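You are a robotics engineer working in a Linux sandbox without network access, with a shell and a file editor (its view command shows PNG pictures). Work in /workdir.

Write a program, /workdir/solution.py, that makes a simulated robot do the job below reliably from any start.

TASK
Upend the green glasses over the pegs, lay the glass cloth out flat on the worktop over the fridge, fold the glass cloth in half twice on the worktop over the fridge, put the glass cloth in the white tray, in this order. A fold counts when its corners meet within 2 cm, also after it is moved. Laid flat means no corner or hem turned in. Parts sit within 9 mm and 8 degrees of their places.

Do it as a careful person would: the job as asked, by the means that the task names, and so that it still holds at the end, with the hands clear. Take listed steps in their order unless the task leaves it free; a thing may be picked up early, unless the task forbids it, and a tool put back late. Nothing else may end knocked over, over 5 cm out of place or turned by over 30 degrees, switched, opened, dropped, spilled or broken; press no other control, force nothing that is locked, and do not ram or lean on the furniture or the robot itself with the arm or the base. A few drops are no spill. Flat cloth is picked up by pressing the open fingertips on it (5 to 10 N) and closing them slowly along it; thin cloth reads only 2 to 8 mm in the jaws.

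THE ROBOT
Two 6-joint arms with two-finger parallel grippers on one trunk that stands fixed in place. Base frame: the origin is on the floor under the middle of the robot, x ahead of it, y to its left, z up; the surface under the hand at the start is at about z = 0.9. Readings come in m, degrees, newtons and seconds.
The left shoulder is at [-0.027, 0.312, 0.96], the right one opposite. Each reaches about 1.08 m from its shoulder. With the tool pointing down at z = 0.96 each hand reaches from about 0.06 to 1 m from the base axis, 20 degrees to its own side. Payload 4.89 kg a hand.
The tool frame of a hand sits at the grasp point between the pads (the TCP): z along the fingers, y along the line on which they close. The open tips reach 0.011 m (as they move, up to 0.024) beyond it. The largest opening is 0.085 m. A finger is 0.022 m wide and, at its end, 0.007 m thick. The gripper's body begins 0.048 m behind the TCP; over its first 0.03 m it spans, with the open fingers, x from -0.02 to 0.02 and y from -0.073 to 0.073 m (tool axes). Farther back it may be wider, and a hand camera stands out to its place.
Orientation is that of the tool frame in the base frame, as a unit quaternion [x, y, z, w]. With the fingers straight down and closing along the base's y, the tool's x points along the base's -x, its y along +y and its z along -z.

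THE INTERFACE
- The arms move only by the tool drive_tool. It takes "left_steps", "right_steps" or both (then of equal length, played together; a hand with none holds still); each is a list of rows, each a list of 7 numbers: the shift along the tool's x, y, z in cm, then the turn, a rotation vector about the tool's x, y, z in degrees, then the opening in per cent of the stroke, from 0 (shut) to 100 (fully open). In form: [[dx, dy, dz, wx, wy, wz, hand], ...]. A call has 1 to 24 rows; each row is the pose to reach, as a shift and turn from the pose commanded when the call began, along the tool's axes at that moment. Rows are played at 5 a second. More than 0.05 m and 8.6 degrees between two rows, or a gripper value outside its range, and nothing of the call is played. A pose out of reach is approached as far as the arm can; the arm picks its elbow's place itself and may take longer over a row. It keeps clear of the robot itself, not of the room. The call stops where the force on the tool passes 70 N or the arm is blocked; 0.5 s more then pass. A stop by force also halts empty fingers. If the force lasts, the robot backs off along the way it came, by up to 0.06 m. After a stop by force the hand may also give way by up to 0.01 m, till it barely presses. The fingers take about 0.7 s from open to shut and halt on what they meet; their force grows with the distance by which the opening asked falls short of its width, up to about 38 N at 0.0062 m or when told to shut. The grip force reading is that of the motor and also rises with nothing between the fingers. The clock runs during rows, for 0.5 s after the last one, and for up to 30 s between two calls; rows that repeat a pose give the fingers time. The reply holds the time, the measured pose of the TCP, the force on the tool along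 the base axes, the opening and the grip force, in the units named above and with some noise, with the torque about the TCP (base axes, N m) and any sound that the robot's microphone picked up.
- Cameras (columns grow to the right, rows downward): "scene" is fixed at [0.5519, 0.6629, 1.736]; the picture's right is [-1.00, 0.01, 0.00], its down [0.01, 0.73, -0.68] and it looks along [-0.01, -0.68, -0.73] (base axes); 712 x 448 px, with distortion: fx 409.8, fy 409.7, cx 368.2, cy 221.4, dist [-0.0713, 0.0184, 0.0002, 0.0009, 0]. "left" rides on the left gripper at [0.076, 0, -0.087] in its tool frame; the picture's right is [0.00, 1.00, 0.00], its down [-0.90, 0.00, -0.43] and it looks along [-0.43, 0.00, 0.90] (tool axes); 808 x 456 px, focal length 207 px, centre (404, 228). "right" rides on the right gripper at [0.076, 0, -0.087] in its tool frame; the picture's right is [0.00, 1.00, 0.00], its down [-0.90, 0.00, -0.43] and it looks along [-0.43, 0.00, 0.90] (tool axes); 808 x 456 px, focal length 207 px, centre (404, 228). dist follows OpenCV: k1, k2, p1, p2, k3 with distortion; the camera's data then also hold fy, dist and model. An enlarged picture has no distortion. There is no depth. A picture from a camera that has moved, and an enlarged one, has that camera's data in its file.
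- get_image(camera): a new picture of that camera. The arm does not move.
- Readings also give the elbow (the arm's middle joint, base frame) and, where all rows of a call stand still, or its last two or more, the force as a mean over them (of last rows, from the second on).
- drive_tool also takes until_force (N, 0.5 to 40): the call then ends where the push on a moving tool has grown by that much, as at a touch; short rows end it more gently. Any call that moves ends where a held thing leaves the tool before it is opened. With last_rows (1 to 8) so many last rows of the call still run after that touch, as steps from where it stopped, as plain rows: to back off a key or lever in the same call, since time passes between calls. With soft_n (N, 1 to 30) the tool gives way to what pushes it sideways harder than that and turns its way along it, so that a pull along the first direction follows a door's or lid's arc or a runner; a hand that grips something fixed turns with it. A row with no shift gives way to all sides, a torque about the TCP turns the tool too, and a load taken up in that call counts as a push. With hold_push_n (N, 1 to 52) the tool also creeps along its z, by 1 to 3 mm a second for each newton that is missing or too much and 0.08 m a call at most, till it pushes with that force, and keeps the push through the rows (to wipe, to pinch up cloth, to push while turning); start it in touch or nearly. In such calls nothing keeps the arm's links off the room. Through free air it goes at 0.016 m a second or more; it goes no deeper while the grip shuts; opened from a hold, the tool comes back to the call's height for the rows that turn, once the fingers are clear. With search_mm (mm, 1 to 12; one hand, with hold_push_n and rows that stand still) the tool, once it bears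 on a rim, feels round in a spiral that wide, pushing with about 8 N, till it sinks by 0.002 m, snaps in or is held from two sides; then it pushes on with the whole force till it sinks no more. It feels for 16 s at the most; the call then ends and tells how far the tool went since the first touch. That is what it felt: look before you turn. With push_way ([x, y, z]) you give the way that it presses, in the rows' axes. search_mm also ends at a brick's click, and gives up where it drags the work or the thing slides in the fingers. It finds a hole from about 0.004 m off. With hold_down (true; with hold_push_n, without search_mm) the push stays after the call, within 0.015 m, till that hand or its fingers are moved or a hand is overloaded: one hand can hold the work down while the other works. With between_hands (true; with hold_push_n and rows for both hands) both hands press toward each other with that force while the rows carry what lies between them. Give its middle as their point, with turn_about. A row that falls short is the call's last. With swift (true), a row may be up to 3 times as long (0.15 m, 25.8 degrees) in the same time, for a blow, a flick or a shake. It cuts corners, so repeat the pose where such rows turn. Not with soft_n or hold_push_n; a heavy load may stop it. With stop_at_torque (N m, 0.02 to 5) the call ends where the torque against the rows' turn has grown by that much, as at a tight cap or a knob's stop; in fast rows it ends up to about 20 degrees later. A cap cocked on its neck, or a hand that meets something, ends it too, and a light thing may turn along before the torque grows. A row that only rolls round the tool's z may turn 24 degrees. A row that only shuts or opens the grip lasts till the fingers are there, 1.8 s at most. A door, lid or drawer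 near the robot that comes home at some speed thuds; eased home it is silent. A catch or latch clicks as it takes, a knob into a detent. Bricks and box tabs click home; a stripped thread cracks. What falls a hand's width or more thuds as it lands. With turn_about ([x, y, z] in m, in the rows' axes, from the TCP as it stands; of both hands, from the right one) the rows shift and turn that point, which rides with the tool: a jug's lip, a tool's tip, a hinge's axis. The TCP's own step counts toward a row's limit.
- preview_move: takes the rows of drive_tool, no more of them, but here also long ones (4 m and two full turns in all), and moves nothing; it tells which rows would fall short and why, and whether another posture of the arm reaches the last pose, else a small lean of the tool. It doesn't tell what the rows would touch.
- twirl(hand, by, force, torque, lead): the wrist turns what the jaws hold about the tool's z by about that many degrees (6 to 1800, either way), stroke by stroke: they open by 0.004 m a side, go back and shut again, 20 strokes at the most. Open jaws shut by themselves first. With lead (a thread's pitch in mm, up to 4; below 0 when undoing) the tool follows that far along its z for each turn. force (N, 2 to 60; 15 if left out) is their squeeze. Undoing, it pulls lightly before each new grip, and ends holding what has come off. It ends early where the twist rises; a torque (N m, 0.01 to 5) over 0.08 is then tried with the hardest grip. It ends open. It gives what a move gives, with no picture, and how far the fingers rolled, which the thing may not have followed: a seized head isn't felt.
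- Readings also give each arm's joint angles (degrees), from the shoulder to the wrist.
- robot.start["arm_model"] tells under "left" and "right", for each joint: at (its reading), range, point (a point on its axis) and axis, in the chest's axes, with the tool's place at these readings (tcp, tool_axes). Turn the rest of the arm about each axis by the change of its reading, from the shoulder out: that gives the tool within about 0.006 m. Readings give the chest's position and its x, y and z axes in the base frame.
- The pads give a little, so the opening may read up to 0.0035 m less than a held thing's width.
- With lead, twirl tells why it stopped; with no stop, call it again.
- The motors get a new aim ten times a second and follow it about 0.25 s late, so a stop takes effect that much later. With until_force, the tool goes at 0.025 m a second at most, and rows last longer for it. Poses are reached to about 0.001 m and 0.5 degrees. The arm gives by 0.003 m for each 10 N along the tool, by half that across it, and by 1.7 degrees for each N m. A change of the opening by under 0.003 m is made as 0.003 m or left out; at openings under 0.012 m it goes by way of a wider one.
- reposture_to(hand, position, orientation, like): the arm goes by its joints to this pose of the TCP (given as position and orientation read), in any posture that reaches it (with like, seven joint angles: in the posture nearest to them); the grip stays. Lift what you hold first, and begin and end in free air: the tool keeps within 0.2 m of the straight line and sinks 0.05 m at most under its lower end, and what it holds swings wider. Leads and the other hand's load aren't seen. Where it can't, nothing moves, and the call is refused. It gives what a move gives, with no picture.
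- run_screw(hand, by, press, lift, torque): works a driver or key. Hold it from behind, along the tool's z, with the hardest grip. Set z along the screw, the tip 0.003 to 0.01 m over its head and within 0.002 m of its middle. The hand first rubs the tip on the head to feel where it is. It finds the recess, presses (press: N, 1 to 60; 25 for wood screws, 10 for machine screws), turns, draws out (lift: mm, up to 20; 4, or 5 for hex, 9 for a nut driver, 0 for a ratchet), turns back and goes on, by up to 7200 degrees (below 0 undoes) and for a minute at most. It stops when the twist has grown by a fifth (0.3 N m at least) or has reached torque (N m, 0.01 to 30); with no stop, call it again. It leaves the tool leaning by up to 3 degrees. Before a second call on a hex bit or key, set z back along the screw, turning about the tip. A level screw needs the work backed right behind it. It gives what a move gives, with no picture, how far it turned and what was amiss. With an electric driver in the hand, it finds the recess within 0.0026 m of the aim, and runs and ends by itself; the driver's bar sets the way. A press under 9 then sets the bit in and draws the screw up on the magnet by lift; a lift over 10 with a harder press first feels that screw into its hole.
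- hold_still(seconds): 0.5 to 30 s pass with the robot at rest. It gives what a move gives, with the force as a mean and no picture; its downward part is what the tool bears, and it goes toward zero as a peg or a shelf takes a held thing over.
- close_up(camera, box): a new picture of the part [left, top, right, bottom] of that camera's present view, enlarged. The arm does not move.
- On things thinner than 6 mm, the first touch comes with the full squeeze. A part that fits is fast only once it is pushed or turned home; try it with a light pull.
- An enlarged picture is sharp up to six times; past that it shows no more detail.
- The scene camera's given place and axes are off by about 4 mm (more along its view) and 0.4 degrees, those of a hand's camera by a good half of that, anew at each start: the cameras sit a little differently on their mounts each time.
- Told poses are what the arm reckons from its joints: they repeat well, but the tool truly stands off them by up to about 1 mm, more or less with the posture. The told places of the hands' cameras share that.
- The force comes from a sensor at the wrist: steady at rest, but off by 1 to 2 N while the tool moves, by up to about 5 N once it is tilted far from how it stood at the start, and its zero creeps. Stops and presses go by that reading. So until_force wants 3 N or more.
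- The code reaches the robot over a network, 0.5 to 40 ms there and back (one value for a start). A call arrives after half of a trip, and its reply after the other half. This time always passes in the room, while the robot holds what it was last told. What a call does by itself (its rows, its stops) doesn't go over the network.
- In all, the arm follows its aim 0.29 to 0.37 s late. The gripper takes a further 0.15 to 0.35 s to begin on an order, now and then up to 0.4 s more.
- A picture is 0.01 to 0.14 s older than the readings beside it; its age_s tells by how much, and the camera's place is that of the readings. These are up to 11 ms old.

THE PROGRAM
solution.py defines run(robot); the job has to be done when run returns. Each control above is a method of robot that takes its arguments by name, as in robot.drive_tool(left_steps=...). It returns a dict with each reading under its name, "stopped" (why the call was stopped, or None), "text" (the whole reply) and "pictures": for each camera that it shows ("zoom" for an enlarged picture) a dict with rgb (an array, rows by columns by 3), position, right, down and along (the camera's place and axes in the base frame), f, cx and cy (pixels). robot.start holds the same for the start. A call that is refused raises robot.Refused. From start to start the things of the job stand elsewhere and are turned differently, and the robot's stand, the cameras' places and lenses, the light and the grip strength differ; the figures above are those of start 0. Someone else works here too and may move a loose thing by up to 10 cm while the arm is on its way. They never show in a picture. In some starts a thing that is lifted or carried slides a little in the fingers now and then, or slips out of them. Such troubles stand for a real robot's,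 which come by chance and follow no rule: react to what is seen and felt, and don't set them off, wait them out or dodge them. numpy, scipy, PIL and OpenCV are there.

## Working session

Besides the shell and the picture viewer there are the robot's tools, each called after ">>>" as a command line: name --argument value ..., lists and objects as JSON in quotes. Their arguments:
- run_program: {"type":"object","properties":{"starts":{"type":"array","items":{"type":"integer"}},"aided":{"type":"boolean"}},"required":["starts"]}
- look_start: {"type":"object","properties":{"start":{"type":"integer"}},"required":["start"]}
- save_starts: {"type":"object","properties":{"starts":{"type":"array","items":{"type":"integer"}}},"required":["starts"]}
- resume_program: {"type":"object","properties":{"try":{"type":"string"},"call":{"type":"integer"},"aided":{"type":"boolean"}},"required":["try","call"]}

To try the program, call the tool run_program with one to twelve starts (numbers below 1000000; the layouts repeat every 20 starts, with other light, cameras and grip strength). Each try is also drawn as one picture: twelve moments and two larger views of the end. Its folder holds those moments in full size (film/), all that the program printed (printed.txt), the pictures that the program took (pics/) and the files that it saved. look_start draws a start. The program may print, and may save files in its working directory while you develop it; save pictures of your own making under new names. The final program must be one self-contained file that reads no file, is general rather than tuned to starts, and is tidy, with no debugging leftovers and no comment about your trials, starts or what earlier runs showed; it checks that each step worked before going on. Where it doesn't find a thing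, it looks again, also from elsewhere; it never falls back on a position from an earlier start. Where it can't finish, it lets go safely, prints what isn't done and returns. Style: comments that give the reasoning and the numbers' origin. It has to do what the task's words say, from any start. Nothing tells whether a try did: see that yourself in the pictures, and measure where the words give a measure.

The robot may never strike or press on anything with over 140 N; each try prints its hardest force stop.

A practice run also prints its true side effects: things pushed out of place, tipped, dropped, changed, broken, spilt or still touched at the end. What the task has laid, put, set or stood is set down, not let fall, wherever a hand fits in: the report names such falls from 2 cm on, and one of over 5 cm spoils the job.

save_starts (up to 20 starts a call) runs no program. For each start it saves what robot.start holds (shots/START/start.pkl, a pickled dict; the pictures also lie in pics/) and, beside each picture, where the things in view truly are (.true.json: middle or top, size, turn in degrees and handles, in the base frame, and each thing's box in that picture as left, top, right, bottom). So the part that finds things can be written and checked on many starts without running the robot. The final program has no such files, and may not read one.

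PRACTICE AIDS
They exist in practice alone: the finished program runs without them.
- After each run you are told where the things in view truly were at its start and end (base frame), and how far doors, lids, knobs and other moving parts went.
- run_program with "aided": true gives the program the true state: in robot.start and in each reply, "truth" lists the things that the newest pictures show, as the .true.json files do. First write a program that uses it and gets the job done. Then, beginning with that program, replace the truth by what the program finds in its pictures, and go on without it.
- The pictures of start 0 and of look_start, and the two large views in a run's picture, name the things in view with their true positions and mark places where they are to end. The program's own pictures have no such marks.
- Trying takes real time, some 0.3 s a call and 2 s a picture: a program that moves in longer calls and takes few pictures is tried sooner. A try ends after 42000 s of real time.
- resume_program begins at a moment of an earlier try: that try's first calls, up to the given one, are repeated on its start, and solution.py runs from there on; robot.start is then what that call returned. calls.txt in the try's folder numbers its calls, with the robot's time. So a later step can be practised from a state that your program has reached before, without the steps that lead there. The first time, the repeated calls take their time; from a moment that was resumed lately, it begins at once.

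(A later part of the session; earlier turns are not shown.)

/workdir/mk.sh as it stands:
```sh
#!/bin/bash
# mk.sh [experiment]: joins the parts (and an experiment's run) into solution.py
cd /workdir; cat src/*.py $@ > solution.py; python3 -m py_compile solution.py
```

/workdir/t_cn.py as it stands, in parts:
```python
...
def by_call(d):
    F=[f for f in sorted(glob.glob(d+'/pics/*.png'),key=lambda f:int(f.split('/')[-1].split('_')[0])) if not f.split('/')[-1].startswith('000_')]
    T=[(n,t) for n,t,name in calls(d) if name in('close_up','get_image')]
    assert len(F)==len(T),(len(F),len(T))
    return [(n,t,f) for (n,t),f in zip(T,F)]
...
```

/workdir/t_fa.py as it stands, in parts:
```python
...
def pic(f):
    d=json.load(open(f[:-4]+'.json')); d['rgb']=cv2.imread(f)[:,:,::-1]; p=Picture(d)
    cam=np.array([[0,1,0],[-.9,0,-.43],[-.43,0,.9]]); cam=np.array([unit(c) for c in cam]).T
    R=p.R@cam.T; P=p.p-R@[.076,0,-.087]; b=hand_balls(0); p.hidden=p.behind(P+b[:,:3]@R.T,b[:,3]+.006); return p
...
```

```bash
cd /workdir && cat src/a_core.py src/b_room.py src/f_run.py
```

```text
"""Upend the glasses over the pegs; lay the cloth flat, fold it twice and put it in the tray.

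Everything is found in the hand cameras' pictures. Lengths are in metres, angles in degrees, places in the base frame.
"""
import contextlib
import functools
import itertools
import math

import cv2
import numpy as np
from scipy import ndimage, optimize
from scipy.spatial.transform import Rotation

SIDES, SIGNS = ("left", "right"), {"left": 1, "right": -1}
X, Y, Z = np.eye(3)
STROKE = 0.085
RING = np.array([(math.cos(a), math.sin(a)) for a in np.radians(np.arange(0, 360, 10))])


class Trouble(Exception):
    """A step that did not work."""


def unit(v):
    v = np.asarray(v, float)
    return v / (np.linalg.norm(v) + 1e-12)


def norm(v):
    return float(np.linalg.norm(v))


def at(xy, z):
    return np.array([xy[0], xy[1], z], float)


def heading(degrees):
    return np.array([math.cos(math.radians(degrees)), math.sin(math.radians(degrees)), 0.0])


def bearing(v):
    return math.degrees(math.atan2(v[1], v[0]))


def wrapped(degrees):
    return (degrees + 180) % 360 - 180


def spin(axis, degrees):
    return Rotation.from_rotvec(unit(axis) * math.radians(degrees)).as_matrix()


def down(yaw=0.0, lean=0.0):
    """Tool axes with the fingers down, their tips leaning by `lean` toward the heading `yaw`.

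    The jaws close level and across that heading; the camera is on the side away from it.
    """
    return spin(Z, yaw) @ spin(Y, -lean) @ np.diag([-1.0, 1.0, -1.0])


def turned(R, v):
    return np.einsum("...ij,...j->...i", R, v)


class Pose:
    """A place p and axes R (columns x, y, z), or a stack of them."""

    def __init__(self, p, R):
        self.p, self.R = np.array(p, float), np.array(R, float)

    def __matmul__(self, other):
        return Pose(self.p + turned(self.R, other.p), self.R @ other.R)

    def __getitem__(self, index):
        return Pose(self.p[index], self.R[index])

    def shifted(self, by):
        return Pose(self.p + by, self.R)

    def back(self, by):
        return Pose(self.p - by * self.R[..., 2], self.R)

    def turn_to(self, other):
        return Rotation.from_matrix(np.swapaxes(self.R, -1, -2) @ other.R).as_rotvec()

    def toward(self, other, share):
        turn = Rotation.from_rotvec(self.turn_to(other) * share).as_matrix()
        return Pose(self.p + share * (other.p - self.p), self.R @ turn)


def stack(poses):
    return Pose([pose.p for pose in poses], [pose.R for pose in poses])


def tip(opening):
    """How far the fingertips reach beyond the TCP: they swing on 57 mm links, 11 mm open, 24 mm shut."""
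    return math.sqrt(0.057 ** 2 - (opening / 2 - 0.0055) ** 2) - 0.0324


def fingertips_at(place, R, opening=0.0):
    """The pose of the TCP that puts the middle between the fingertips there."""
    return Pose(place - tip(opening) * R[:, 2], R)


def hand_balls(opening):
    """Balls (x, y, z, radius; tool axes) that cover a hand, after its outline in the other hand's camera."""
    end, half = tip(opening), opening / 2
    balls = [(0, 0, z, 0.042) for z in (-0.125, -0.16, -0.2, -0.24, -0.27)]          # body and wrist
    balls += [(0.083, 0, -0.1, 0.022), (0.055, 0, -0.113, 0.012)]                     # camera on its stalk
    for s in (-1, 1):
        balls += [(x, s * (half + 0.0065), end - z, 0.0075) for x in (-0.0045, 0.0045)
                  for z in (0.006, 0.016, 0.026, 0.036)]                              # finger
        balls += [(x, s * (half + 0.003), end - 0.046, 0.01) for x in (-0.01, 0.01)]  # inner link
        knuckle, root = np.array([0, s * (half + 0.02), end - 0.05]), np.array([0, s * 0.06, end - 0.093])
        balls += [(*(knuckle + t * (root - knuckle)), 0.014) for t in (0, 0.33, 0.67, 1)]
        balls += [(0, s * 0.015, -0.068, 0.024), (0, s * 0.02, -0.09, 0.025)]         # palm
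        balls += [(-0.043, s * 0.006, -0.097, 0.019)]                                 # box at the back
    return np.array(balls)


class Arm:
    """Kinematics of one arm, from the model that the robot tells; all of it works on stacks."""

    def __init__(self, model, chest):
        self.used = [i for i, axis in enumerate(model["axis"]) if norm(axis) > 0.5]
        self.zero = np.radians(model["at"])[self.used]
        self.limits = np.radians(model["range"])[self.used]
        self.axes = np.array([unit(chest.R @ model["axis"][i]) for i in self.used])
        self.points = np.array([chest.p + chest.R @ model["point"][i] for i in self.used])
        tool_axes = Rotation.from_matrix(np.array(model["tool_axes"]).T).as_matrix()
        self.tool = chest @ Pose(model["tcp"], tool_axes)

    def forward(self, q):
        """The tool's pose, and each joint's point and axis, at the joint angles q (n by 6)."""
        link = Pose(np.zeros((len(q), 3)), np.tile(np.eye(3), (len(q), 1, 1)))
        points, axes = [], []
        for point, axis, angle in zip(self.points, self.axes, (q - self.zero).T):
            points.append(link.p + link.R @ point)
            axes.append(link.R @ axis)
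            R = link.R @ Rotation.from_rotvec(angle[:, None] * axis).as_matrix()
            link = Pose(points[-1] - R @ point, R)
        return link @ self.tool, np.stack(points, 1), np.stack(axes, 1)

    def solve(self, pose, q):
        """Joint angles for the poses, by Newton's method from the nearby angles q, and which are sound.

        Sound means reached, 8 degrees inside the joints' ranges, and 15 degrees off the straight
        elbow and the straight wrist, where the arm would have to whip round.
        """
        for _ in range(12):
            tool, points, axes = self.forward(q)
            error = np.c_[pose.p - tool.p, turned(tool.R, tool.turn_to(pose))]
            reached = np.abs(error).max(1) < 5e-4
            if reached.all():
                break
            Jt = np.concatenate([np.cross(axes, tool.p[:, None] - points), axes], 2)
            step = turned(Jt, np.linalg.solve(np.swapaxes(Jt, 1, 2) @ Jt + 1e-5 * np.eye(6), error[..., None])[..., 0])
            q = q + step * np.minimum(1.0, 0.4 / (np.abs(step).max(1, keepdims=True) + 1e-9))
        inside = np.minimum(q - self.limits[:, 0], self.limits[:, 1] - q).min(1) > math.radians(8)
        bent = (q[:, 2] > math.radians(15)) & (np.abs(np.sin(q[:, 4])) > math.sin(math.radians(15)))
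        return q, reached & inside & bent

    def balls(self, q, opening):
        """Middles (n by m by 3) and radii of balls that cover the hand, the wrist and the forearm."""
        tool, points, _ = self.forward(q)
        hand = hand_balls(opening)
        elbow, wrist, side_wrist = points[:, 2], points[:, 3], points[:, 4]
        arm = [elbow + t * (wrist - elbow) for t in (0, 0.33, 0.67, 1)] + [(wrist + side_wrist) / 2, side_wrist]
        middles = tool.p[:, None] + np.einsum("nij,mj->nmi", tool.R, hand[:, :3])
        return np.concatenate([middles, np.stack(arm, 1)], 1), np.r_[hand[:, 3], 0.075, 0.05, 0.05, 0.06, 0.055, 0.06]

    def trace(self, legs, q, opening, steps=6):
        """Follow straight legs from the angles q: whether each way is sound, its end angles and its balls."""
        count = len(legs[-1].p)
        q = np.tile(q, (count, 1)) if q.ndim == 1 else q
        here, sound, swept = self.forward(q)[0], np.ones(count, bool), []
        for goal in legs:
            for share in np.arange(1, steps + 1) / steps:
                q, good = self.solve(here.toward(goal, share), q)
                sound &= good
                swept.append(self.balls(q, opening))
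            here = goal
        return sound, q, (np.concatenate([m for m, _ in swept], 1), np.concatenate([r for _, r in swept]))


class Picture:
    """A picture with its camera, which takes places in the room to pixels."""

    def __init__(self, data):
        self.rgb = np.ascontiguousarray(data["rgb"])
        self.p = np.array(data["position"], float)
        self.R = np.array([unit(data[k]) for k in ("right", "down", "along")]).T
        self.K = np.array([[data["f"], 0, data["cx"]], [0, data.get("fy", data["f"]), data["cy"]], [0, 0, 1.0]])
        self.dist = np.array(data.get("dist", np.zeros(5)), float)
        self.hidden = np.zeros(self.rgb.shape[:2], bool)

    def tones(self):
        """Brightness, yellowness and redness as logarithms, so that shadows leave the last two alone."""
        red, green, blue = np.log(cv2.GaussianBlur(self.rgb.astype(np.float32), (0, 0), 0.8) + 4).transpose(2, 0, 1)
        return green, green - blue, red - green

    def behind(self, middles, radii):
        """The pixels that are hidden, or would be by these balls."""
        mask = self.hidden.astype(np.uint8)
        for middle, radius in zip(middles, radii):
            ray = middle - self.p
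            side = unit(np.cross(ray, self.R[:, 0]))
            rim = middle + radius * (RING[:, :1] * side + RING[:, 1:] * unit(np.cross(ray, side)))
            if ((rim - self.p) @ self.R[:, 2]).min() > 0.005:
                cv2.fillConvexPoly(mask, np.round(self.pixels(rim)).astype(np.int32), 1)
        return mask > 0

    def pixels(self, points):
        c = (np.asarray(points, float) - self.p) @ self.R
        depth = np.maximum(c[..., 2], 1e-3)
        x, y = c[..., 0] / depth, c[..., 1] / depth
        if self.dist.any():
            k1, k2, p1, p2, k3 = self.dist[:5]
            r2 = np.minimum(x * x + y * y, 2.0)
            k = 1 + r2 * (k1 + r2 * (k2 + r2 * k3))
            x, y = x * k + 2 * p1 * x * y + p2 * (r2 + 2 * x * x), y * k + p1 * (r2 + 2 * y * y) + 2 * p2 * x * y
        return np.stack([x * self.K[0, 0] + self.K[0, 2], y * self.K[1, 1] + self.K[1, 2]], -1)

    def sample(self, image, xy, z):
        """A picture-sized image at a raster of places on the level z; NaN where they are not seen."""
        pixels = self.pixels(np.concatenate([xy, np.full(xy.shape[:2] + (1,), z)], -1)).astype(np.float32)
        image = np.where(self.hidden, np.nan, image).astype(np.float32)
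        return cv2.remap(image, pixels[..., 0], pixels[..., 1], cv2.INTER_LINEAR, borderValue=np.nan)


class Body:
    """The robot's controls in terms of poses in the base frame."""

    def __init__(self, robot):
        self.robot = robot
        self.last = robot.start
        chest = Pose(robot.start["chest position"], np.array(robot.start["chest axes"]).T)
        self.arms = {s: Arm(robot.start["arm_model"][s], chest) for s in SIDES}
        self.aim = {s: self.pose(s) for s in SIDES}
        self.opening = {s: min(STROKE, self.width(s)) for s in SIDES}

    def pose(self, side):
        return Pose(self.last[side + "_position"], Rotation.from_quat(self.last[side + "_orientation"]).as_matrix())

    def fingertips(self, side):
        return self.pose(side).back(-tip(min(STROKE, self.width(side)))).p

    def joints(self, side):
        return np.radians(self.last[side + "_joint angles"])[self.arms[side].used]

    def width(self, side):
        return self.last[side + "_width"]

    def force(self, side):
        return np.array(self.last[side + "_contact_force"])

    def note(self, reply):
        self.last = {**self.last, **reply}
        return reply

    def rows(self, side, track):
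        origin = self.aim[side]
        return [[*map(float, 100 * origin.R.T @ (pose.p - origin.p)), *map(float, np.degrees(origin.turn_to(pose))),
                 float(np.clip(100 * opening / STROKE, 0, 100))] for pose, opening in track]

    def play(self, tracks, **options):
        """Play rows of (pose, opening) for one or both hands; tells why it stopped, or None."""
        count = max(len(t) for t in tracks.values())
        for first in range(0, count, 24):
            rows, ends = {}, {}
            for side, track in tracks.items():
                part = [track[min(i, len(track) - 1)] for i in range(first, min(first + 24, count))]
                rows[side + "_steps"], ends[side] = self.rows(side, part), part[-1]
            try:
                stopped = self.note(self.robot.drive_tool(**rows, **options))["stopped"]
            except self.robot.Refused as refusal:
                return "refused: %s" % refusal
            for side, (pose, opening) in ends.items():
                now = self.pose(side)
                # A loaded arm gives by a few millimetres; more than this means that it fell short.
                short = norm(now.p - pose.p) > 0.012 or norm(now.turn_to(pose)) > math.radians(4)
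                if short and not options:
                    stopped = stopped or "the %s hand fell short" % side
                self.opening[side] = opening
                self.aim[side] = now if stopped or options else pose
            if stopped:
                return stopped
        return None

    def tracks(self, ways, step=0.04, turn=7.5, settle=1):
        """Rows along straight legs through the given poses, the hands keeping pace leg by leg."""
        tracks = {s: [] for s in ways}
        here = {s: self.aim[s] for s in ways}
        for leg in range(max(len(w) for w in ways.values())):
            goal = {s: w[min(leg, len(w) - 1)] for s, w in ways.items()}
            n = max(max(norm(goal[s].p - here[s].p) / step, math.degrees(norm(here[s].turn_to(goal[s]))) / turn)
                    for s in ways)
            n = max(1, math.ceil(n))
            for s in ways:
                tracks[s] += [(here[s].toward(goal[s], (i + 1) / n), self.opening[s]) for i in range(n)]
            here = goal
        return {s: t + t[-1:] * settle for s, t in tracks.items()}

    def go(self, step=0.04, turn=7.5, **ways):
        """A move that has to run to its end. It goes on if a hand drops something: the caller checks its hold."""
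        tracks = self.tracks({s: w if isinstance(w, list) else [w] for s, w in ways.items()}, step, turn)
        for _ in range(3):
            stopped = self.play(tracks)
            if not stopped:
                return
            if "left the tool" not in stopped:
                break
            off = [[norm(pose.p - self.aim[s].p) + 0.3 * norm(pose.turn_to(self.aim[s])) for pose, _ in track]
                   for s, track in tracks.items()]
            tracks = {s: track[np.sum(off, 0).argmin():] for s, track in tracks.items()}
        raise Trouble(stopped)

    def in_reach(self, ways, opening):
        """The robot's own verdict on these ways; it also knows how near it lets its arms come to each other."""
        rows = {side + "_steps": self.rows(side, [(pose, opening) for pose in way]) for side, way in ways.items()}
        try:
            return "every row is in reach" in self.robot.preview_move(**rows)["text"]
        except self.robot.Refused:
            return False

    def room(self, ways, opening, posts):
        """The least gap between the arms, and from them to the walls and posts, on these ways; -1 if out of reach."""
        count, swept = max(map(len, ways.values())), []
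        for side in SIDES:
            way = ways.get(side, [self.aim[side]])
            legs = [stack([way[min(i, len(way) - 1)]]) for i in range(count)]
            sound, _, (middles, radii) = self.arms[side].trace(legs, self.joints(side), opening, steps=4)
            if not sound[0]:
                return -1.0
            swept.append((middles.reshape(4 * count, -1, 3), radii.reshape(4 * count, -1)))
        (left, left_radii), (right, right_radii) = swept
        apart = np.linalg.norm(left[:, :, None] - right[:, None], axis=-1)
        between = apart - left_radii[..., None] - right_radii[:, None]
        return min([between.min()] + [wall_gap(balls).min() for balls in swept]
                   + [post_gap(balls, np.array(post), post[2]).min() for balls in swept for post in posts])

    def jaws(self, rows=3, **openings):
        return self.play({s: [(self.aim[s], w)] * rows for s, w in openings.items()})

    def look(self, side, box=None):
        """A picture from a hand's camera, enlarged if a box is given, with the hands masked out."""
        if box is None:
            data = self.note(self.robot.get_image(camera=side))["pictures"][side]
        else:
            data = self.note(self.robot.close_up(camera=side, box=[int(v) for v in box]))["pictures"]["zoom"]
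        picture = Picture(data)
        for hand_side in SIDES:
            hand, balls = self.pose(hand_side), hand_balls(min(STROKE, self.width(hand_side)))
            picture.hidden = picture.behind(hand.p + balls[:, :3] @ hand.R.T, balls[:, 3] + 0.006)
        return picture

    def look_at(self, side, xy):
        """A picture enlarged four times round a place on the worktop."""
        whole = self.look(side)
        half = np.array(whole.rgb.shape[1::-1]) / 8
        middle = np.clip(whole.pixels(at(xy, TABLE)), half, 7 * half)
        return self.look(side, [*(middle - half), *(middle + half)])
# The fixed kitchen, measured in the hand cameras' pictures.
TABLE = 0.9
FRONT_EDGE, BACK_WALL, SIDE_WALL = 0.298, 1.08, -0.60

# The things' sizes, measured the same way.
GLASS_RADIUS, RIM_RADIUS, GLASS_HEIGHT = 0.024, 0.0232, 0.14
BOARD_TOP, PEG_TOP, TRAY_TOP = TABLE + 0.016, TABLE + 0.095, TABLE + 0.03
BOARD, TRAY = (0.36, 0.08, BOARD_TOP, TABLE), (0.265, 0.2, TRAY_TOP, TABLE + 0.007)
PEG_STEPS, PEG_RADIUS = 0.07 * np.arange(-2, 3), 0.013

# 17 mm below a glass's end the pads lie on it in full and the links above them still clear it.
GRIP_DEPTH = 0.017
# At this height a held glass clears the glasses on the pegs by 2 cm.
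CARRY = BOARD_TOP + 2 * GLASS_HEIGHT - GRIP_DEPTH + 0.02
HUB = np.array([0.55, -0.15, CARRY])
TAKE_OPENING, FALLEN_OPENING, LEAVE_OPENING = 0.074, 0.064, 0.06


def wall_gap(balls):
    """For each way, the least gap between its balls and the two walls."""
    middles, radii = balls
    return (np.minimum(middles[..., 1] - SIDE_WALL, BACK_WALL - middles[..., 0]) - radii).min(-1)


def post_gap(balls, xy, top, radius=GLASS_RADIUS):
    """For each way, the least gap between its balls and an upright cylinder on the worktop."""
    middles, radii = balls
    aside = np.maximum(np.linalg.norm(middles[..., :2] - xy[:2], axis=-1) - radius, 0)
    return (np.hypot(aside, np.maximum(middles[..., 2] - top, 0)) - radii).min(-1)


LEANS = 0, 15, 25, 35, 43, 50


class Approaches:
    """All the ways in which the right hand can come down on the top end of an upright glass."""

    def __init__(self, arm, hub_joints, xy, top, opening, leans):
        self.angles = np.array([(yaw, lean) for lean in leans for yaw in range(-150, 151, 10)], float)
        hubs = stack([Pose(HUB, down(0, lean)) for _, lean in self.angles])
        over = stack([Pose(at(xy, CARRY), down(*angles)) for angles in self.angles])
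        on = over.shifted((top - GRIP_DEPTH - CARRY) * Z)
        sound, q, swept = arm.trace([hubs, over, on], hub_joints, opening, steps=3)
        self.balls = arm.balls(q, opening)
        self.room = np.where(sound, wall_gap(swept), -1.0)
        self.gaps = {}

    def best(self, posts):
        """(merit, gap, yaw, lean) of the best way among the posts (x, y, top)."""
        for post in posts:
            if post not in self.gaps:
                self.gaps[post] = post_gap(self.balls, np.array(post), post[2])
        gap = np.min([self.room] + [self.gaps[post] for post in posts], axis=0)
        # A gap of 3 cm is ample; among ample ways the least twisted one wins.
        merit = -np.exp(-np.clip(gap, -0.1, 0.03) / 0.008) - np.abs(self.angles) @ [2e-4, 4e-4]
        i = int(np.argmax(merit))
        return merit[i], gap[i], *self.angles[i]


def plan_order(takes, puts, standing, pegs, others):
    """Which glass to take next and which peg to put it on, so that all later steps keep room too.

    takes and puts hold the Approaches for the posts in standing and pegs; others are there throughout.
    """
    @functools.cache
    def search(glasses, free):
        if not glasses or not free:
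            return 0.0, None
        filled = [pegs[j] for j in range(len(pegs)) if j not in free] + others
        options = []
        for i in glasses:
            posts = [standing[k] for k in glasses - {i}] + filled
            take = takes[i].best(posts)[0]
            options += [(take + puts[j].best(posts)[0] + search(glasses - {i}, free - {j})[0], (i, j)) for j in free]
        return max(options)

    return search(frozenset(range(len(standing))), frozenset(range(len(pegs))))[1]




STEPS = ("upending the glasses", "laying the cloth flat and folding it", "the second fold",
         "putting the cloth in the tray")


def run(robot):
    body = Body(robot)
    glasses, cloth = GlassWork(body), None
    try:
        glasses.upend_all()
        cloth = ClothWork(body, find_tray([Picture(robot.start["pictures"]["right"])]), glasses.upended())
        cloth.finish()
        print("Done: the glasses are on the pegs and the folded cloth is in the tray.")
    except Trouble as trouble:
        # A glass has been put back where its step failed; cloth may still be in the fingers.
        if cloth is not None:
            with contextlib.suppress(Trouble):
                cloth.put_down()
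                cloth.withdraw()
        done = 0 if cloth is None else cloth.layers.bit_length()
        print("Stopped, as %s. Not done: %s." % (trouble, "; ".join(STEPS[done:])))
```

```bash
cd /workdir && cat exp/e52.py m.sh t_fa.py; ls runs | tail -15; ls runs/081_start1040 runs/081_start1040/pics | head -80
```

```text
def run(robot):
    n=start_number(robot); r=np.random.default_rng(n); b=Body(robot); G=GlassWork(b); drops=set(r.permutation(5)[:2]); count=[0]
    grip=G.grip; take=G.take; armed=[False]
    def take2(xy,yaw):
        armed[0]=count[0] in drops; count[0]+=1; take(xy,yaw)
    def grip2(side):
        grip(side)
        if armed[0]:
            armed[0]=False; up=b.aim['right'].shifted(.018*Z)
            for _ in range(30):
                a=r.uniform(-180,180); P=Pose(up.p+.03*heading(a),spin(heading(a+90),27)@up.R)
                if b.room({'right':[up,P,P.shifted(.06*Z)]},.07,G.upright())>.002: break
            else: return
            say('TOPPLE',mm(up.p),round(a)); b.go(right=[up,P]); b.jaws(right=.066); b.go(right=P.shifted(.07*Z)); b.go(right=up.shifted(.1*Z)); raise Trouble('toppled')
    G.grip=grip2; G.take=take2
    try: G.upend_all(); say('Done',round(b.last['time']))
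    except Exception as e: say('TROUBLE',repr(e)[:100]); print(traceback.format_exc()[-900:])
#!/bin/bash
cd /workdir; ./mk.sh exp/dev.py "$@"
from t_cn import *
import time,builtins
mm=ns['mm']=lambda p:'('+','.join(f'{v*1000:.0f}' for v in p)+')'; ns['print']=builtins.print
def pic(f):
    d=json.load(open(f[:-4]+'.json')); d['rgb']=cv2.imread(f)[:,:,::-1]; p=Picture(d)
    cam=np.array([[0,1,0],[-.9,0,-.43],[-.43,0,.9]]); cam=np.array([unit(c) for c in cam]).T
    R=p.R@cam.T; P=p.p-R@[.076,0,-.087]; b=hand_balls(0); p.hidden=p.behind(P+b[:,:3]@R.T,b[:,3]+.006); return p
def draw(ps,G,w=460):
    ims=[]
    for p in ps:
        im=p.rgb[:,:,::-1].copy()
        for g in G:
            rim=g.middle+GLASS_RADIUS*RING@[g.across,g.back]; pts=np.concatenate([rim+s*.07*g.axis for s in(1,-1)])
            cv2.polylines(im,[cv2.convexHull(p.pixels(pts).astype(np.int32))],True,(255,0,255),2)
        ims.append(cv2.resize(im,(w,round(w*456/808)),interpolation=cv2.INTER_AREA))
    return ims
if __name__=='__main__':
    ims=[]
    for d,c,filled in (('072_start158',84,(2,4)),('072_start158',142,(1,2,4)),('076_start166',134,(0,2,3))):
        ps=[pic(f) for n,t,f in by_call('runs/'+d) if c<=n<=c+6]
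        board=find_board(ps); st=find_glasses(ps,board); order=np.argsort([board.peg(j)[1] for j in range(5)])
        posts=[GlassWork.post(xy,TABLE) for xy in st]+[GlassWork.post(board.peg(order[j]),BOARD_TOP) for j in filled]
        t=time.process_time(); G=find_fallen(ps,posts); builtins.print(d,len(ps),len(st),round(time.process_time()-t,1),[(mm(g.middle),round(g.yaw),round(g.slope),g.flat,g.flat and round(g.foot(ps))) for g in G]); ims+=draw(ps,G,350)
    cv2.imwrite('v/a.png',grid(ims))
078_start169
079_start169
080_start169
081_start1040
081_start1041
081_start1042
081_start1043
081_start1044
081_start1045
081_start1046
081_start1047
081_start1051
081_start1054
081_start1056
081_start1058
runs/081_start1040:
calls.txt
film
film.png
log.txt
pics
printed.txt
solution.py
truth.jsonl

runs/081_start1040/pics:
000_left.json
000_left.png
000_right.json
000_right.png
000_scene.json
000_scene.png
004_zoom.json
004_zoom.png
006_zoom.json
006_zoom.png
009_right.json
009_right.png
011_right.json
011_right.png
025_right.json
025_right.png
035_right.json
035_right.png
038_right.json
038_right.png
046_zoom.json
046_zoom.png
048_zoom.json
048_zoom.png
051_right.json
051_right.png
053_right.json
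053_right.png
067_right.json
067_right.png
077_right.json
077_right.png
079_right.json
079_right.png
087_zoom.json
087_zoom.png
089_zoom.json
089_zoom.png
092_right.json
092_right.png
094_right.json
094_right.png
107_right.json
107_right.png
116_right.json
116_right.png
118_right.json
118_right.png
125_zoom.json
125_zoom.png
128_zoom.json
128_zoom.png
130_right.json
130_right.png
132_right.json
132_right.png
149_zoom.json
149_zoom.png
152_zoom.json
152_zoom.png
154_zoom.json
154_zoom.png
156_zoom.json
156_zoom.png
160_right.json
160_right.png
174_zoom.json
174_zoom.png
176_zoom.json
```

```bash
cd /workdir && for s in 1040 1043 1054; do echo == $s; cat runs/081_start$s/log.txt | cut -c1-170; done; tail -20 runs/081_start1040/printed.txt | cut -c1-200; ls runs/081_start1040/pics | grep png | tail -14; cat exp/dev.py | head -60
```

```text
== 1040
6 survey w 74 0
8 survey w 74 0
   seen (862,-251) -71.8 (682,-441) (674,-285) (690,-368) (640,-125) (677,-522) []
glass (640,-125) 0.072 0.0 0.0 peg 4 [ 0.042  0.    15.   ]
12 hover w 74 74 (2,-2,229) tilt 0
14 hover w 74 74 (2,-0,120) tilt 0
36 rolled w 47 74 (-1,0,1) tilt 142
50 hub w 75 47 (14,0,53) tilt 180
53 over peg w 75 47 (14,-1,53) tilt 180
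   seat 2 [-0.4 -0.2  0.6] True
67 survey w 75 0
69 survey w 75 0
   seen (862,-251) -71.8 (682,-441) (674,-284) (691,-368) (677,-523) [4]
glass (691,-368) 0.031 70.0 0.0 peg 3 [  0.03 -60.    35.  ]
73 hover w 75 74 (3,-0,229) tilt 0
74 hover w 75 74 (-0,-2,120) tilt 0
98 rolled w 47 75 (3,-0,1) tilt 141
111 hub w 74 47 (28,0,42) tilt 179
114 over peg w 74 47 (27,1,41) tilt 179
   seat -3 [-0.5  0.4  1.5] True
130 survey w 74 0
132 survey w 74 0
   seen (862,-251) -71.8 (674,-285) (681,-441) (677,-522) [4, 3]
glass (681,-441) 0.037 -70.0 15.0 peg 2 [  0.03 -60.    35.  ]
136 hover w 74 74 (58,-1,221) tilt 0
137 hover w 74 74 (32,-2,115) tilt 0
160 rolled w 46 74 (2,0,2) tilt 141
174 hub w 74 46 (31,1,39) tilt 180
176 over peg w 74 46 (30,-0,40) tilt 180
   seat -3 [-0.3  0.4  1.7] True
192 survey w 74 0
194 survey w 74 0
   seen (862,-251) -71.8 (674,-285) (677,-522) [4, 3, 2]
glass (677,-522) 0.035 -60.0 35.0 peg 1 [  0.03 -60.    35.  ]
198 hover w 74 74 (132,-1,188) tilt 0
199 hover w 74 74 (70,-2,99) tilt 0
TOPPLE (677,-521,1042) 66
Going on with the glasses, though toppled.
glass: toppled
228 survey w 74 0
231 survey w 74 0
   seen (862,-251) -71.8 (675,-284) [4, 3, 2]
233 survey w 74 0
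235 survey w 74 0
   seen (862,-251) -71.8 (673,-285) [4, 3, 2]
   fallen (698,-446,924) 253 0 [1.006 0.936 0.911 0.737]
   grasp left (698,-446,924) 253 0 -0.1 0.0 (0,0,2)
   grasp right (698,-446,924) 253 0 0.007 15.0 (1,3,11)
247 astride w 64 65 (184,-74,187) tilt 0
278 survey w 74 0
280 survey w 74 0
   seen (862,-251) -71.8 (674,-285) [4, 3, 2]
283 survey w 74 0
285 survey w 74 0
   seen (862,-251) -71.8 (674,-285) [4, 3, 2]
   fallen (531,77,955) 191 35 [0.797 0.    0.163 0.255]
glass (674,-285) 0.112 0.0 0.0 peg 0 [ 0.058  0.    15.   ]
289 hover w 74 74 (4,1,229) tilt 0
290 hover w 74 74 (2,-0,120) tilt 0
TOPPLE (673,-284,1041) -105
Going on with the glasses, though toppled.
glass: toppled
319 survey w 74 0
321 survey w 74 0
   seen (862,-251) -71.8 (679,-263) [4, 3, 2]
324 survey w 74 0
326 survey w 74 0
   seen (862,-251) -71.8 (679,-263) [4, 3, 2]
   fallen (531,75,958) 196 41 [0.    0.791 0.266 0.181]
glass (679,-263) 0.111 0.0 0.0 peg 0 [ 0.058  0.    15.   ]
330 hover w 74 74 (3,-0,229) tilt 0
332 hover w 74 74 (2,0,120) tilt 0
355 rolled w 45 74 (0,0,3) tilt 142
370 hub w 74 46 (13,0,51) tilt 180
372 over peg w 74 46 (13,0,51) tilt 180
   seat 0 [0.1 0.7 0.7] True
386 survey w 74 0
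389 survey w 74 0
   seen (862,-251) -71.8 [4, 3, 2, 0]
391 survey w 74 0
394 survey w 74 0
   seen (862,-251) -71.8 [4, 3, 2, 0]
   fallen (530,76,957) 196 40 [0.797 0.    0.168 0.26 ]
TROUBLE Trouble('4 of 5 glasses are on the pegs')
Traceback (most recent call last):
  File "solution.py", line 2134, in run
    try: G.upend_all(); say('Done',round(b.last['time']))
         ~~~~~~~~~~~^^
  File "solution.py", line 1292, in upend_all
    raise Trouble("%d of %d glasses are on the pegs" % (len(self.filled), self.count))
<run_path>.Trouble: 4 of 5 glasses are on the pegs

== 1043
6 survey w 74 0
8 survey w 74 0
   seen (875,-249) -79.1 (714,-92) (706,-532) (642,-271) (694,-336) (719,-447) []
glass (719,-447) 0.035 -70.0 15.0 peg 4 [ 0.039  0.    15.   ]
13 hover w 74 74 (59,-1,222) tilt 0
14 hover w 74 74 (33,0,116) tilt 0
38 rolled w 46 74 (2,-0,1) tilt 142
52 hub w 75 46 (14,1,49) tilt 179
55 over peg w 75 46 (13,1,48) tilt 179
   seat -3 [0.2 0.1 1.5] True
69 survey w 75 0
72 survey w 75 0
   seen (875,-249) -79.1 (706,-532) (713,-92) (642,-271) (694,-336) [4]
glass (694,-336) 0.036 -30.0 0.0 peg 3 [  0.029 -70.     43.   ]
74 hover w 75 74 (0,1,229) tilt 0
76 hover w 75 74 (1,2,119) tilt 0
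TOPPLE (694,-338,1041) -37
Going on with the glasses, though toppled.
glass: toppled
105 survey w 75 0
107 survey w 75 0
   seen (875,-249) -79.1 (713,-92) (642,-271) (706,-533) [4]
110 survey w 75 0
112 survey w 75 0
   seen (875,-249) -79.1 (713,-92) (642,-271) (706,-533) [4]
   fallen (755,-384,924) 143 0 [0.989 0.917 0.957 0.089]
   grasp left (754,-384,924) 142 0 -0.1 0.0 (0,0,2)
   grasp right (754,-384,924) 142 0 0.007 0.0 (0,0,2)
124 astride w 65 64 (-118,87,213) tilt 180
154 survey w 75 0
157 survey w 75 0
   seen (875,-249) -79.1 (706,-532) (714,-92) (642,-271) [4]
159 survey w 75 0
162 survey w 75 0
   seen (875,-249) -79.1 (706,-532) (714,-92) (642,-271) [4]
   fallen (530,70,961) 201 44 [0.717 0.    0.191 0.254]
glass (642,-271) 0.106 0.0 0.0 peg 3 [  0.029 -70.     43.   ]
166 hover w 75 74 (2,0,229) tilt 0
168 hover w 75 74 (0,1,120) tilt 0
190 rolled w 46 74 (1,0,-1) tilt 143
204 hub w 75 47 (33,1,39) tilt 180
208 over peg w 75 46 (35,1,37) tilt 180
   seat -2 [1.1 0.5 1.8] True
223 survey w 75 0
225 survey w 75 0
   seen (875,-249) -79.1 (706,-532) (713,-92) [4, 3]
228 survey w 75 0
230 survey w 75 0
   seen (875,-249) -79.1 (706,-532) (713,-92) [4, 3]
   fallen (530,73,958) 198 42 [0.    0.725 0.253 0.202]
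glass (713,-92) 0.126 0.0 0.0 peg 2 [  0.027 -60.     35.   ]
235 hover w 75 74 (1,1,229) tilt 0
237 hover w 75 74 (0,0,121) tilt 0
260 rolled w 47 75 (2,-0,0) tilt 142
274 hub w 74 47 (28,1,44) tilt 179
277 over peg w 74 47 (28,0,43) tilt 180
   seat -1 [0.7 0.1 1. ] True
292 survey w 74 0
295 survey w 74 0
   seen (875,-249) -79.1 (706,-532) [4, 3, 2]
297 survey w 74 0
299 survey w 74 0
   seen (875,-249) -79.1 (706,-532) [4, 3, 2]
   fallen (544,65,963) 222 53 [0.    0.579 0.264 0.168]
glass (706,-532) 0.032 -70.0 35.0 peg 0 [ 0.052 20.    15.   ]
305 hover w 74 74 (132,-2,188) tilt 0
306 hover w 74 74 (72,-1,97) tilt 0
TOPPLE (708,-536,1042) 132
Going on with the glasses, though toppled.
glass: toppled
337 survey w 74 0
339 survey w 74 0
   seen (875,-249) -79.1 [4, 3, 2]
341 survey w 74 0
344 survey w 74 0
   seen (875,-249) -79.1 [4, 3, 2]
   fallen (834,-398,924) 112 0 [0.805 0.913 0.914 0.   ]
   fallen (530,67,961) 201 41 [0.    0.694 0.243 0.215]
   grasp left (834,-398,924) 112 0 -0.1 0.0 (0,0,2)
   grasp right (834,-398,924) 112 0 0.007 0.0 (-11,22,11)
355 astride w 64 64 (-39,35,224) tilt 180
383 survey w 74 0
385 survey w 74 0
   seen (875,-249) -79.1 [4, 3, 2]
388 survey w 74 0
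390 survey w 74 0
   seen (875,-249) -79.1 [4, 3, 2]
   fallen (577,63,965) 294 63 [0.41  0.    0.239 0.46 ]
   fallen (518,77,971) 237 66 [0.64  0.    0.024 0.009]
   grasp right (577,63,965) 294 63 0.007 -15.0 (-1,1,1)
Going on with the glasses, though the fallen glass has rolled away.
glass: the fallen glass has rolled away
418 survey w 74 0
420 survey w 74 0
   seen (875,-249) -79.1 [4, 3, 2]
423 survey w 74 0
425 survey w 74 0
   seen (875,-249) -79.1 [4, 3, 2]
   fallen (577,63,965) 295 64 [0.    0.413 0.457 0.234]
   fallen (519,82,968) 237 66 [0.    0.666 0.013 0.024]
   grasp right (576,63,965) 296 64 0.007 -15.0 (-1,1,1)
436 astride w 64 64 (170,-27,153) tilt 90
464 survey w 74 0
466 survey w 74 0
   seen (875,-249) -79.1 [4, 3, 2]
469 survey w 74 0
471 survey w 74 0
   seen (875,-249) -79.1 [4, 3, 2]
   fallen (526,61,957) 194 38 [0.724 0.    0.241 0.24 ]
TROUBLE Trouble('3 of 5 glasses are on the pegs')
Traceback (most recent call last):
  File "solution.py", line 2134, in run
    try: G.upend_all(); say('Done',round(b.last['time']))
         ~~~~~~~~~~~^^
  File "solution.py", line 1292, in upend_all
    raise Trouble("%d of %d glasses are on the pegs" % (len(self.filled), self.count))
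<run_path>.Trouble: 3 of 5 glasses are on the pegs

== 1054
6 survey w 74 0
8 survey w 74 0
   seen (769,-396) -92.0 (675,-552) (618,-177) (683,-270) (681,-438) (674,-344) []
glass (681,-438) 0.033 -60.0 15.0 peg 0 [0.052 0.    0.   ]
13 hover w 74 74 (60,-1,222) tilt 0
14 hover w 74 74 (31,-1,116) tilt 0
38 rolled w 47 75 (-1,1,3) tilt 141
51 hub w 74 47 (3,1,54) tilt 179
54 over peg w 74 47 (4,1,54) tilt 179
   seat 1 [ 0.  -0.1  0.9] True
68 survey w 74 0
70 survey w 74 0
   seen (769,-396) -92.0 (675,-552) (618,-177) (683,-271) (674,-344) [0]
glass (675,-552) 0.031 -90.0 43.0 peg 4 [  0.032 -80.     35.   ]
75 hover w 74 74
76 hover w 74 74
Going on with the glasses, though the glass is no longer where it stood.
glass: the glass is no longer where it stood
94 survey w 74 0
96 survey w 74 0
   seen (769,-396) -92.0 (675,-552) (618,-177) (683,-271) (674,-344) [0]
glass (675,-552) 0.031 -90.0 43.0 peg 4 [  0.032 -80.     35.   ]
101 hover w 74 75
102 hover w 74 75
TOPPLE (675,-552,1040) 125
Going on with the glasses, though toppled.
glass: toppled
134 survey w 74 0
136 survey w 74 0
   seen (769,-396) -92.0 (618,-177) (683,-270) (673,-344) [0]
138 survey w 74 0
141 survey w 74 0
   seen (769,-396) -92.0 (619,-176) (683,-270) (673,-344) [0]
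   fallen (701,-472,924) 94 0 [0.974 0.681 0.725 0.878]
   grasp left (701,-472,924) 95 0 -0.1 0.0 (0,0,2)
   grasp right (701,-472,924) 95 0 0.002 -15.0 (-5,2,10)
glass (673,-344) 0.031 60.0 0.0 peg 4 [  0.032 -80.     35.   ]
147 hover w 74 74 (-0,-1,231) tilt 0
149 hover w 74 74 (-1,1,122) tilt 0
TOPPLE (675,-345,1043) 167
Going on with the glasses, though toppled.
glass: toppled
178 survey w 74 0
180 survey w 74 0
   seen (769,-396) -92.0 (618,-177) (683,-270) (696,-350) [0]
183 survey w 74 0
185 survey w 74 0
   seen (769,-396) -92.0 (619,-176) (696,-350) (683,-270) [0]
   fallen (701,-471,924) 274 0 [0.979 0.825 0.56  0.886]
   grasp left (701,-471,924) 274 0 -0.1 0.0 (0,0,2)
   grasp right (701,-471,924) 274 0 0.003 0.0 (-8,50,10)
glass (696,-350) 0.031 -60.0 0.0 peg 4 [  0.032 -80.     35.   ]
192 hover w 74 74 (0,1,229) tilt 0
194 hover w 74 74 (1,0,120) tilt 0
217 rolled w 46 74 (-0,1,1) tilt 142
231 hub w 75 46 (31,1,43) tilt 179
234 over peg w 75 46 (31,1,43) tilt 179
   seat 3 [ 1.2 -0.7  0.9] True
249 survey w 75 0
252 survey w 75 0
   seen (769,-396) -92.0 (618,-177) (683,-271) [0, 4]
254 survey w 75 0
256 survey w 75 0
   seen (769,-396) -92.0 (619,-176) (683,-270) [0, 4]
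   fallen (701,-472,924) 94 0 [0.973 0.867 0.862 0.883]
   grasp left (701,-472,924) 94 0 -0.1 0.0 (0,0,2)
   grasp right (701,-472,924) 94 0 0.007 -15.0 (-4,28,10)
268 astride w 65 64 (51,-28,246) tilt 180
301 survey w 75 0
303 survey w 75 0
   seen (769,-396) -92.0 (683,-270) (618,-176) [0, 4]
306 survey w 75 0
308 survey w 75 0
   seen (769,-396) -92.0 (619,-177) (683,-270) [0, 4]
   fallen (516,79,965) 199 67 [0.621 0.    0.123 0.108]
glass (683,-270) 0.038 0.0 0.0 peg 2 [0.034 0.    0.   ]
312 hover w 75 74 (1,2,230) tilt 0
314 hover w 75 74 (0,1,121) tilt 0
335 rolled w 46 74 (-0,1,0) tilt 143
349 hub w 75 47 (1,-0,52) tilt 179
352 over peg w 75 47 (1,-0,53) tilt 179
   seat 0 [-0.3 -0.1  0.2] True
366 survey w 75 0
368 survey w 75 0
   seen (769,-396) -92.0 (618,-177) [0, 4, 2]
371 survey w 75 0
373 survey w 75 0
   seen (769,-396) -92.0 (618,-177) [0, 4, 2]
   fallen (517,81,966) 195 69 [0.    0.62  0.116 0.101]
glass (618,-177) 0.109 0.0 0.0 peg 1 [ 0.03 80.    0.  ]
377 hover w 75 74 (-0,3,228) tilt 0
379 hover w 75 74 (-0,3,119) tilt 0
400 rolled w 47 75 (-2,1,1) tilt 143
414 hub w 74 47 (1,0,53) tilt 179
417 over peg w 74 47 (0,-0,52) tilt 180
   seat 0 [ 0.4 -0.1  0.6] True
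432 survey w 74 0
434 survey w 74 0
   seen (769,-396) -92.0 [0, 4, 2, 1]
437 survey w 74 0
439 survey w 74 0
   seen (769,-396) -92.0 [0, 4, 2, 1]
   fallen (517,78,965) 196 66 [0.    0.609 0.094 0.125]
TROUBLE Trouble('4 of 5 glasses are on the pegs')
Traceback (most recent call last):
  File "solution.py", line 2134, in run
    try: G.upend_all(); say('Done',round(b.last['time']))
         ~~~~~~~~~~~^^
  File "solution.py", line 1292, in upend_all
    raise Trouble("%d of %d glasses are on the pegs" % (len(self.filled), self.count))
<run_path>.Trouble: 4 of 5 glasses are on the pegs

TOPPLE (677,-521,1042) 66
glass: toppled
   grasp left (698,-446,924) 253 0 -0.1 0.0 (0,0,2)
   grasp right (698,-446,924) 253 0 0.007 15.0 (1,3,11)
TOPPLE (673,-284,1041) -105
glass: toppled
TROUBLE Trouble('4 of 5 glasses are on the pegs')
184_right.png
201_zoom.png
203_zoom.png
205_zoom.png
207_zoom.png
210_right.png
212_right.png
223_right.png
232_right.png
234_right.png
240_zoom.png
242_zoom.png
245_zoom.png
247_zoom.png


import pickle
VARIANT={}
np.set_printoptions(precision=3, suppress=True, linewidth=200)
def mm(p): return '('+','.join(f'{v*1000:.0f}' for v in p)+')'
def things(r):
    T=r.get('truth',[]); return T['things'] if isinstance(T,dict) else T
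def dev(b,n='',crops=()):
    for s in crops: b.look(s,[264,160,544,318])
    if 'truth' in b.last: b.note(b.robot.get_image(camera='scene'))
    t=[t for t in things(b.last) if t['name']=='glass cloth']
    print(f"{b.last['time']:.0f} {n}",*[f"{s[0].upper()}{mm(b.fingertips(s)-TABLE*Z)}w{b.width(s)*1000:.1f}" for s in SIDES],*(['T',t[0]['lies_open'],*[mm(np.array(c)-TABLE*Z) for c in t[0]['own_corners']],gaps(t[0]['own_corners'])] if t else []))
def gaps(C):
    C=np.array(C); d=lambda i,j: round(1000*norm(C[i]-C[j]))
    return f"G {d(0,3)} {d(1,2)} all {max(d(i,j) for i in range(4) for j in range(i))}" if max(d(0,3),d(1,2))<100 else f"D {d(0,2)} {d(1,3)}"
def peek(b,S,which=range(4)):
    for e in [S.ends[i] for i in which]:
        s='left' if e.p[1]>.04 else 'right'; u,v=S.pictures[SIDES.index(s)].pixels(at(e.p+.025*e.inward,TABLE))*500/808+SURVEY_BOXES[s][:2]
        u,v=np.clip(u,70,738),np.clip(v,40,416); b.look(s,[u-68,v-38,u+68,v+38])
def dev_sheet(b,S):
    print('   S',round(S.area/.44/.32,3),mm(S.sides),*[f"{mm(c.p)}{c.heading:.0f}{'L' if c.long_first else 'S'}{c.free*1000:.0f}" for c in S.corners]); dev(b,'survey')
def resumed(robot):
    if 'arm_model' not in robot.start:
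        s=pickle.load(open('/workdir/shots/0/start.pkl','rb'))
        robot.start={**s,**robot.hold_still(seconds=0.5)}
    b=Body(robot); b.note(robot.get_image(camera='scene')); return b
class FakeTray:
    middle=np.array([.454,-.483]); yaw=-1
    def covers(s,xy,m): return (np.abs(xy[...,0]-.454)<.1325+m)&(np.abs(xy[...,1]+.483)<.1+m)
POSTS0=[(.817,-.118,1.056),(.838,-.186,1.056),(.862,-.252,1.056)]
import json,builtins
LOG=open('log.txt','w'); _tr=open('truth.jsonl','w')
def print(*a): builtins.print(*a,file=LOG,flush=True)
def say(*a): builtins.print(*a,flush=True); print(*a)
def dev_glass(b,n):
    T=things(b.last); _tr.write(json.dumps(dict(n=n,t=b.last['time'],things=[t for t in T if 'juice' in t['name'] or 'peg' in t['name'] or t['name']=='white tray'],L=[b.pose('left').p.tolist(),b.pose('left').R.tolist(),b.width('left')],R=[b.pose('right').p.tolist(),b.pose('right').R.tolist(),b.width('right')]))+'\n'); _tr.flush()
    s='left' if n=='rolled' else 'right'; P=b.pose(s)
    G=sorted([t for t in T if 'juice' in t['name']],key=lambda t:norm(np.array(t['centre'])-P.p))
    print(f"{b.last['time']:.0f} {n} w {b.width('left')*1000:.0f} {b.width('right')*1000:.0f}",*([mm(P.R.T@(np.array(G[0]['centre'])-P.p)),'tilt',G[0]['tilt']] if G and n!='survey' else []))

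import os,re
def start_number(robot):
    m=re.search(r'start(\d+)',os.getcwd()+' '+os.path.realpath('log.txt'))
    if m: return int(m.group(1))
    b=[t for t in things(robot.start) if t['name']=='peg board'][0]['centre']
    B=[[t for c in ('scene','right') for t in json.load(open(f'/workdir/shots/{s}/pics/000_{c}.true.json'))['things'] if t['name']=='peg board'][0]['centre'] for s in range(20)]
    return int(np.linalg.norm(np.array(B)-b,axis=1).argmin())
import traceback
```

```bash
cd /workdir && cat > t_fd.py <<'E'
from t_fa import *
d=sys.argv[1]; calls=eval(sys.argv[2])
ps=[pic(f) for n,t,f in by_call('runs/'+d) if n in calls]
ims=[]
for p in ps:
    im=p.rgb[:,:,::-1].copy(); im[p.hidden]//=2
    ims.append(cv2.resize(im,(500,282),interpolation=cv2.INTER_AREA))
cv2.imwrite('v/a.png',np.vstack([np.hstack(ims[i:i+2]) for i in range(0,len(ims),2)]))
E
python t_fd.py 081_start1040 "(240,242,245,247)"; grep -n "LOOKOUTS\|SURVEY_BOXES" src/e_cloth.py
```

```text
8:LOOKOUTS = {"left": Pose([0.57, 0.21, 1.26], down()), "right": Pose([0.56, -0.23, 1.25], down())}
11:SURVEY_BOXES = {"left": [104, 0, 604, 282], "right": [204, 0, 704, 282]}
104:                halfway = raised.toward(LOOKOUTS[side], 0.5)
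105:                ways[side] = [free, raised, Pose(halfway.p, spin(Z, turn) @ halfway.R), LOOKOUTS[side]]
118:                body.go(**{side: LOOKOUTS[side].shifted(shift) for side in SIDES})
119:            pictures = [body.look(side, SURVEY_BOXES[side]) for side in SIDES]
127:                outline = pale_outline(pictures + [body.look("left", SURVEY_BOXES["left"])], WORKTOP, tray)
128:                body.go(left=LOOKOUTS["left"])Traceback (most recent call last):
  File "/workdir/t_fd.py", line 8, in <module>
    cv2.imwrite('v/a.png',np.vstack([np.hstack(ims[i:i+2]) for i in range(0,len(ims),2)]))
                          ~~~~~~~~~^^^^^^^^^^^^^^^^^^^^^^^^^^^^^^^^^^^^^^^^^^^^^^^^^^^^^^
    return _nx.concatenate(arrs, 0, dtype=dtype, casting=casting)
           ~~~~~~~~~~~~~~~^^^^^^^^^^^^^^^^^^^^^^^^^^^^^^^^^^^^^^^
ValueError: need at least one array to concatenate
```

View /workdir/v/a.png

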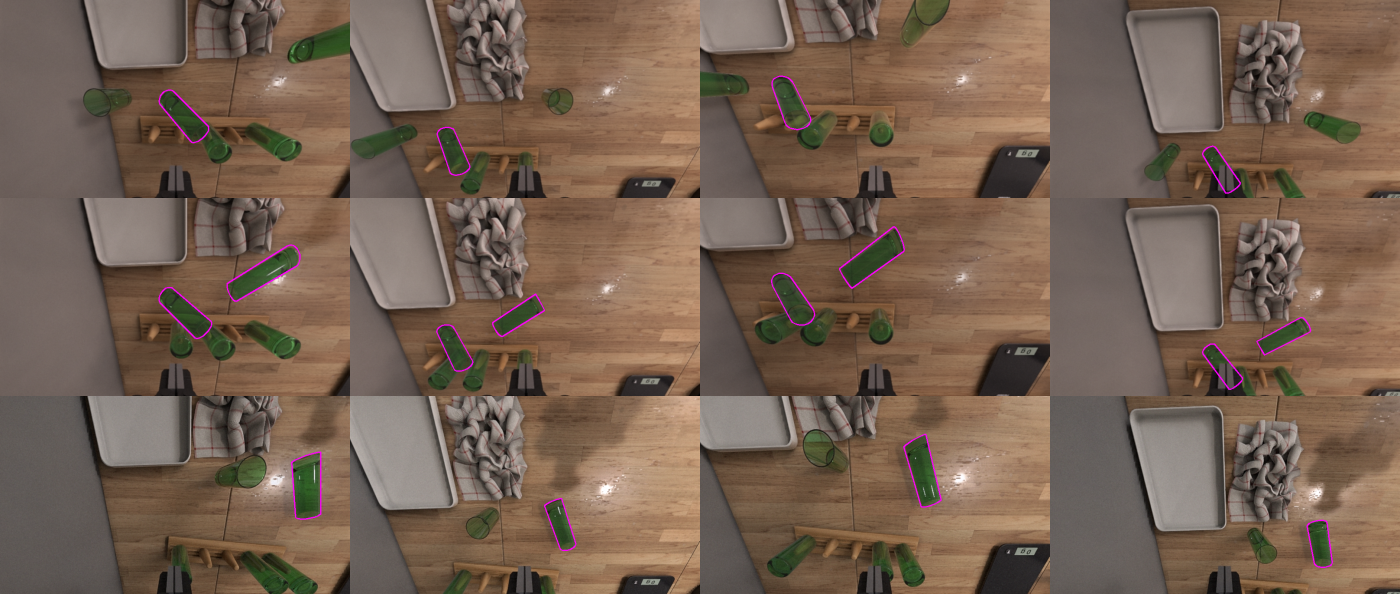

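```bash
cd /workdir && cat > t_fd.py <<'E'
from t_fa import *
import glob
d=sys.argv[1]; calls=eval(sys.argv[2])
ps=[pic(glob.glob(f'runs/{d}/pics/{n:03d}_*.png')[0]) for n in calls]
ims=[]
for p in ps:
    im=p.rgb[:,:,::-1].copy(); im[p.hidden]//=2
    ims.append(cv2.resize(im,(500,282),interpolation=cv2.INTER_AREA))
cv2.imwrite('v/a.png',np.vstack([np.hstack(ims[i:i+2]) for i in range(0,len(ims),2)]))
E
python t_fd.py 081_start1040 "(240,242,245,247)"
```

```text
(no output)
```

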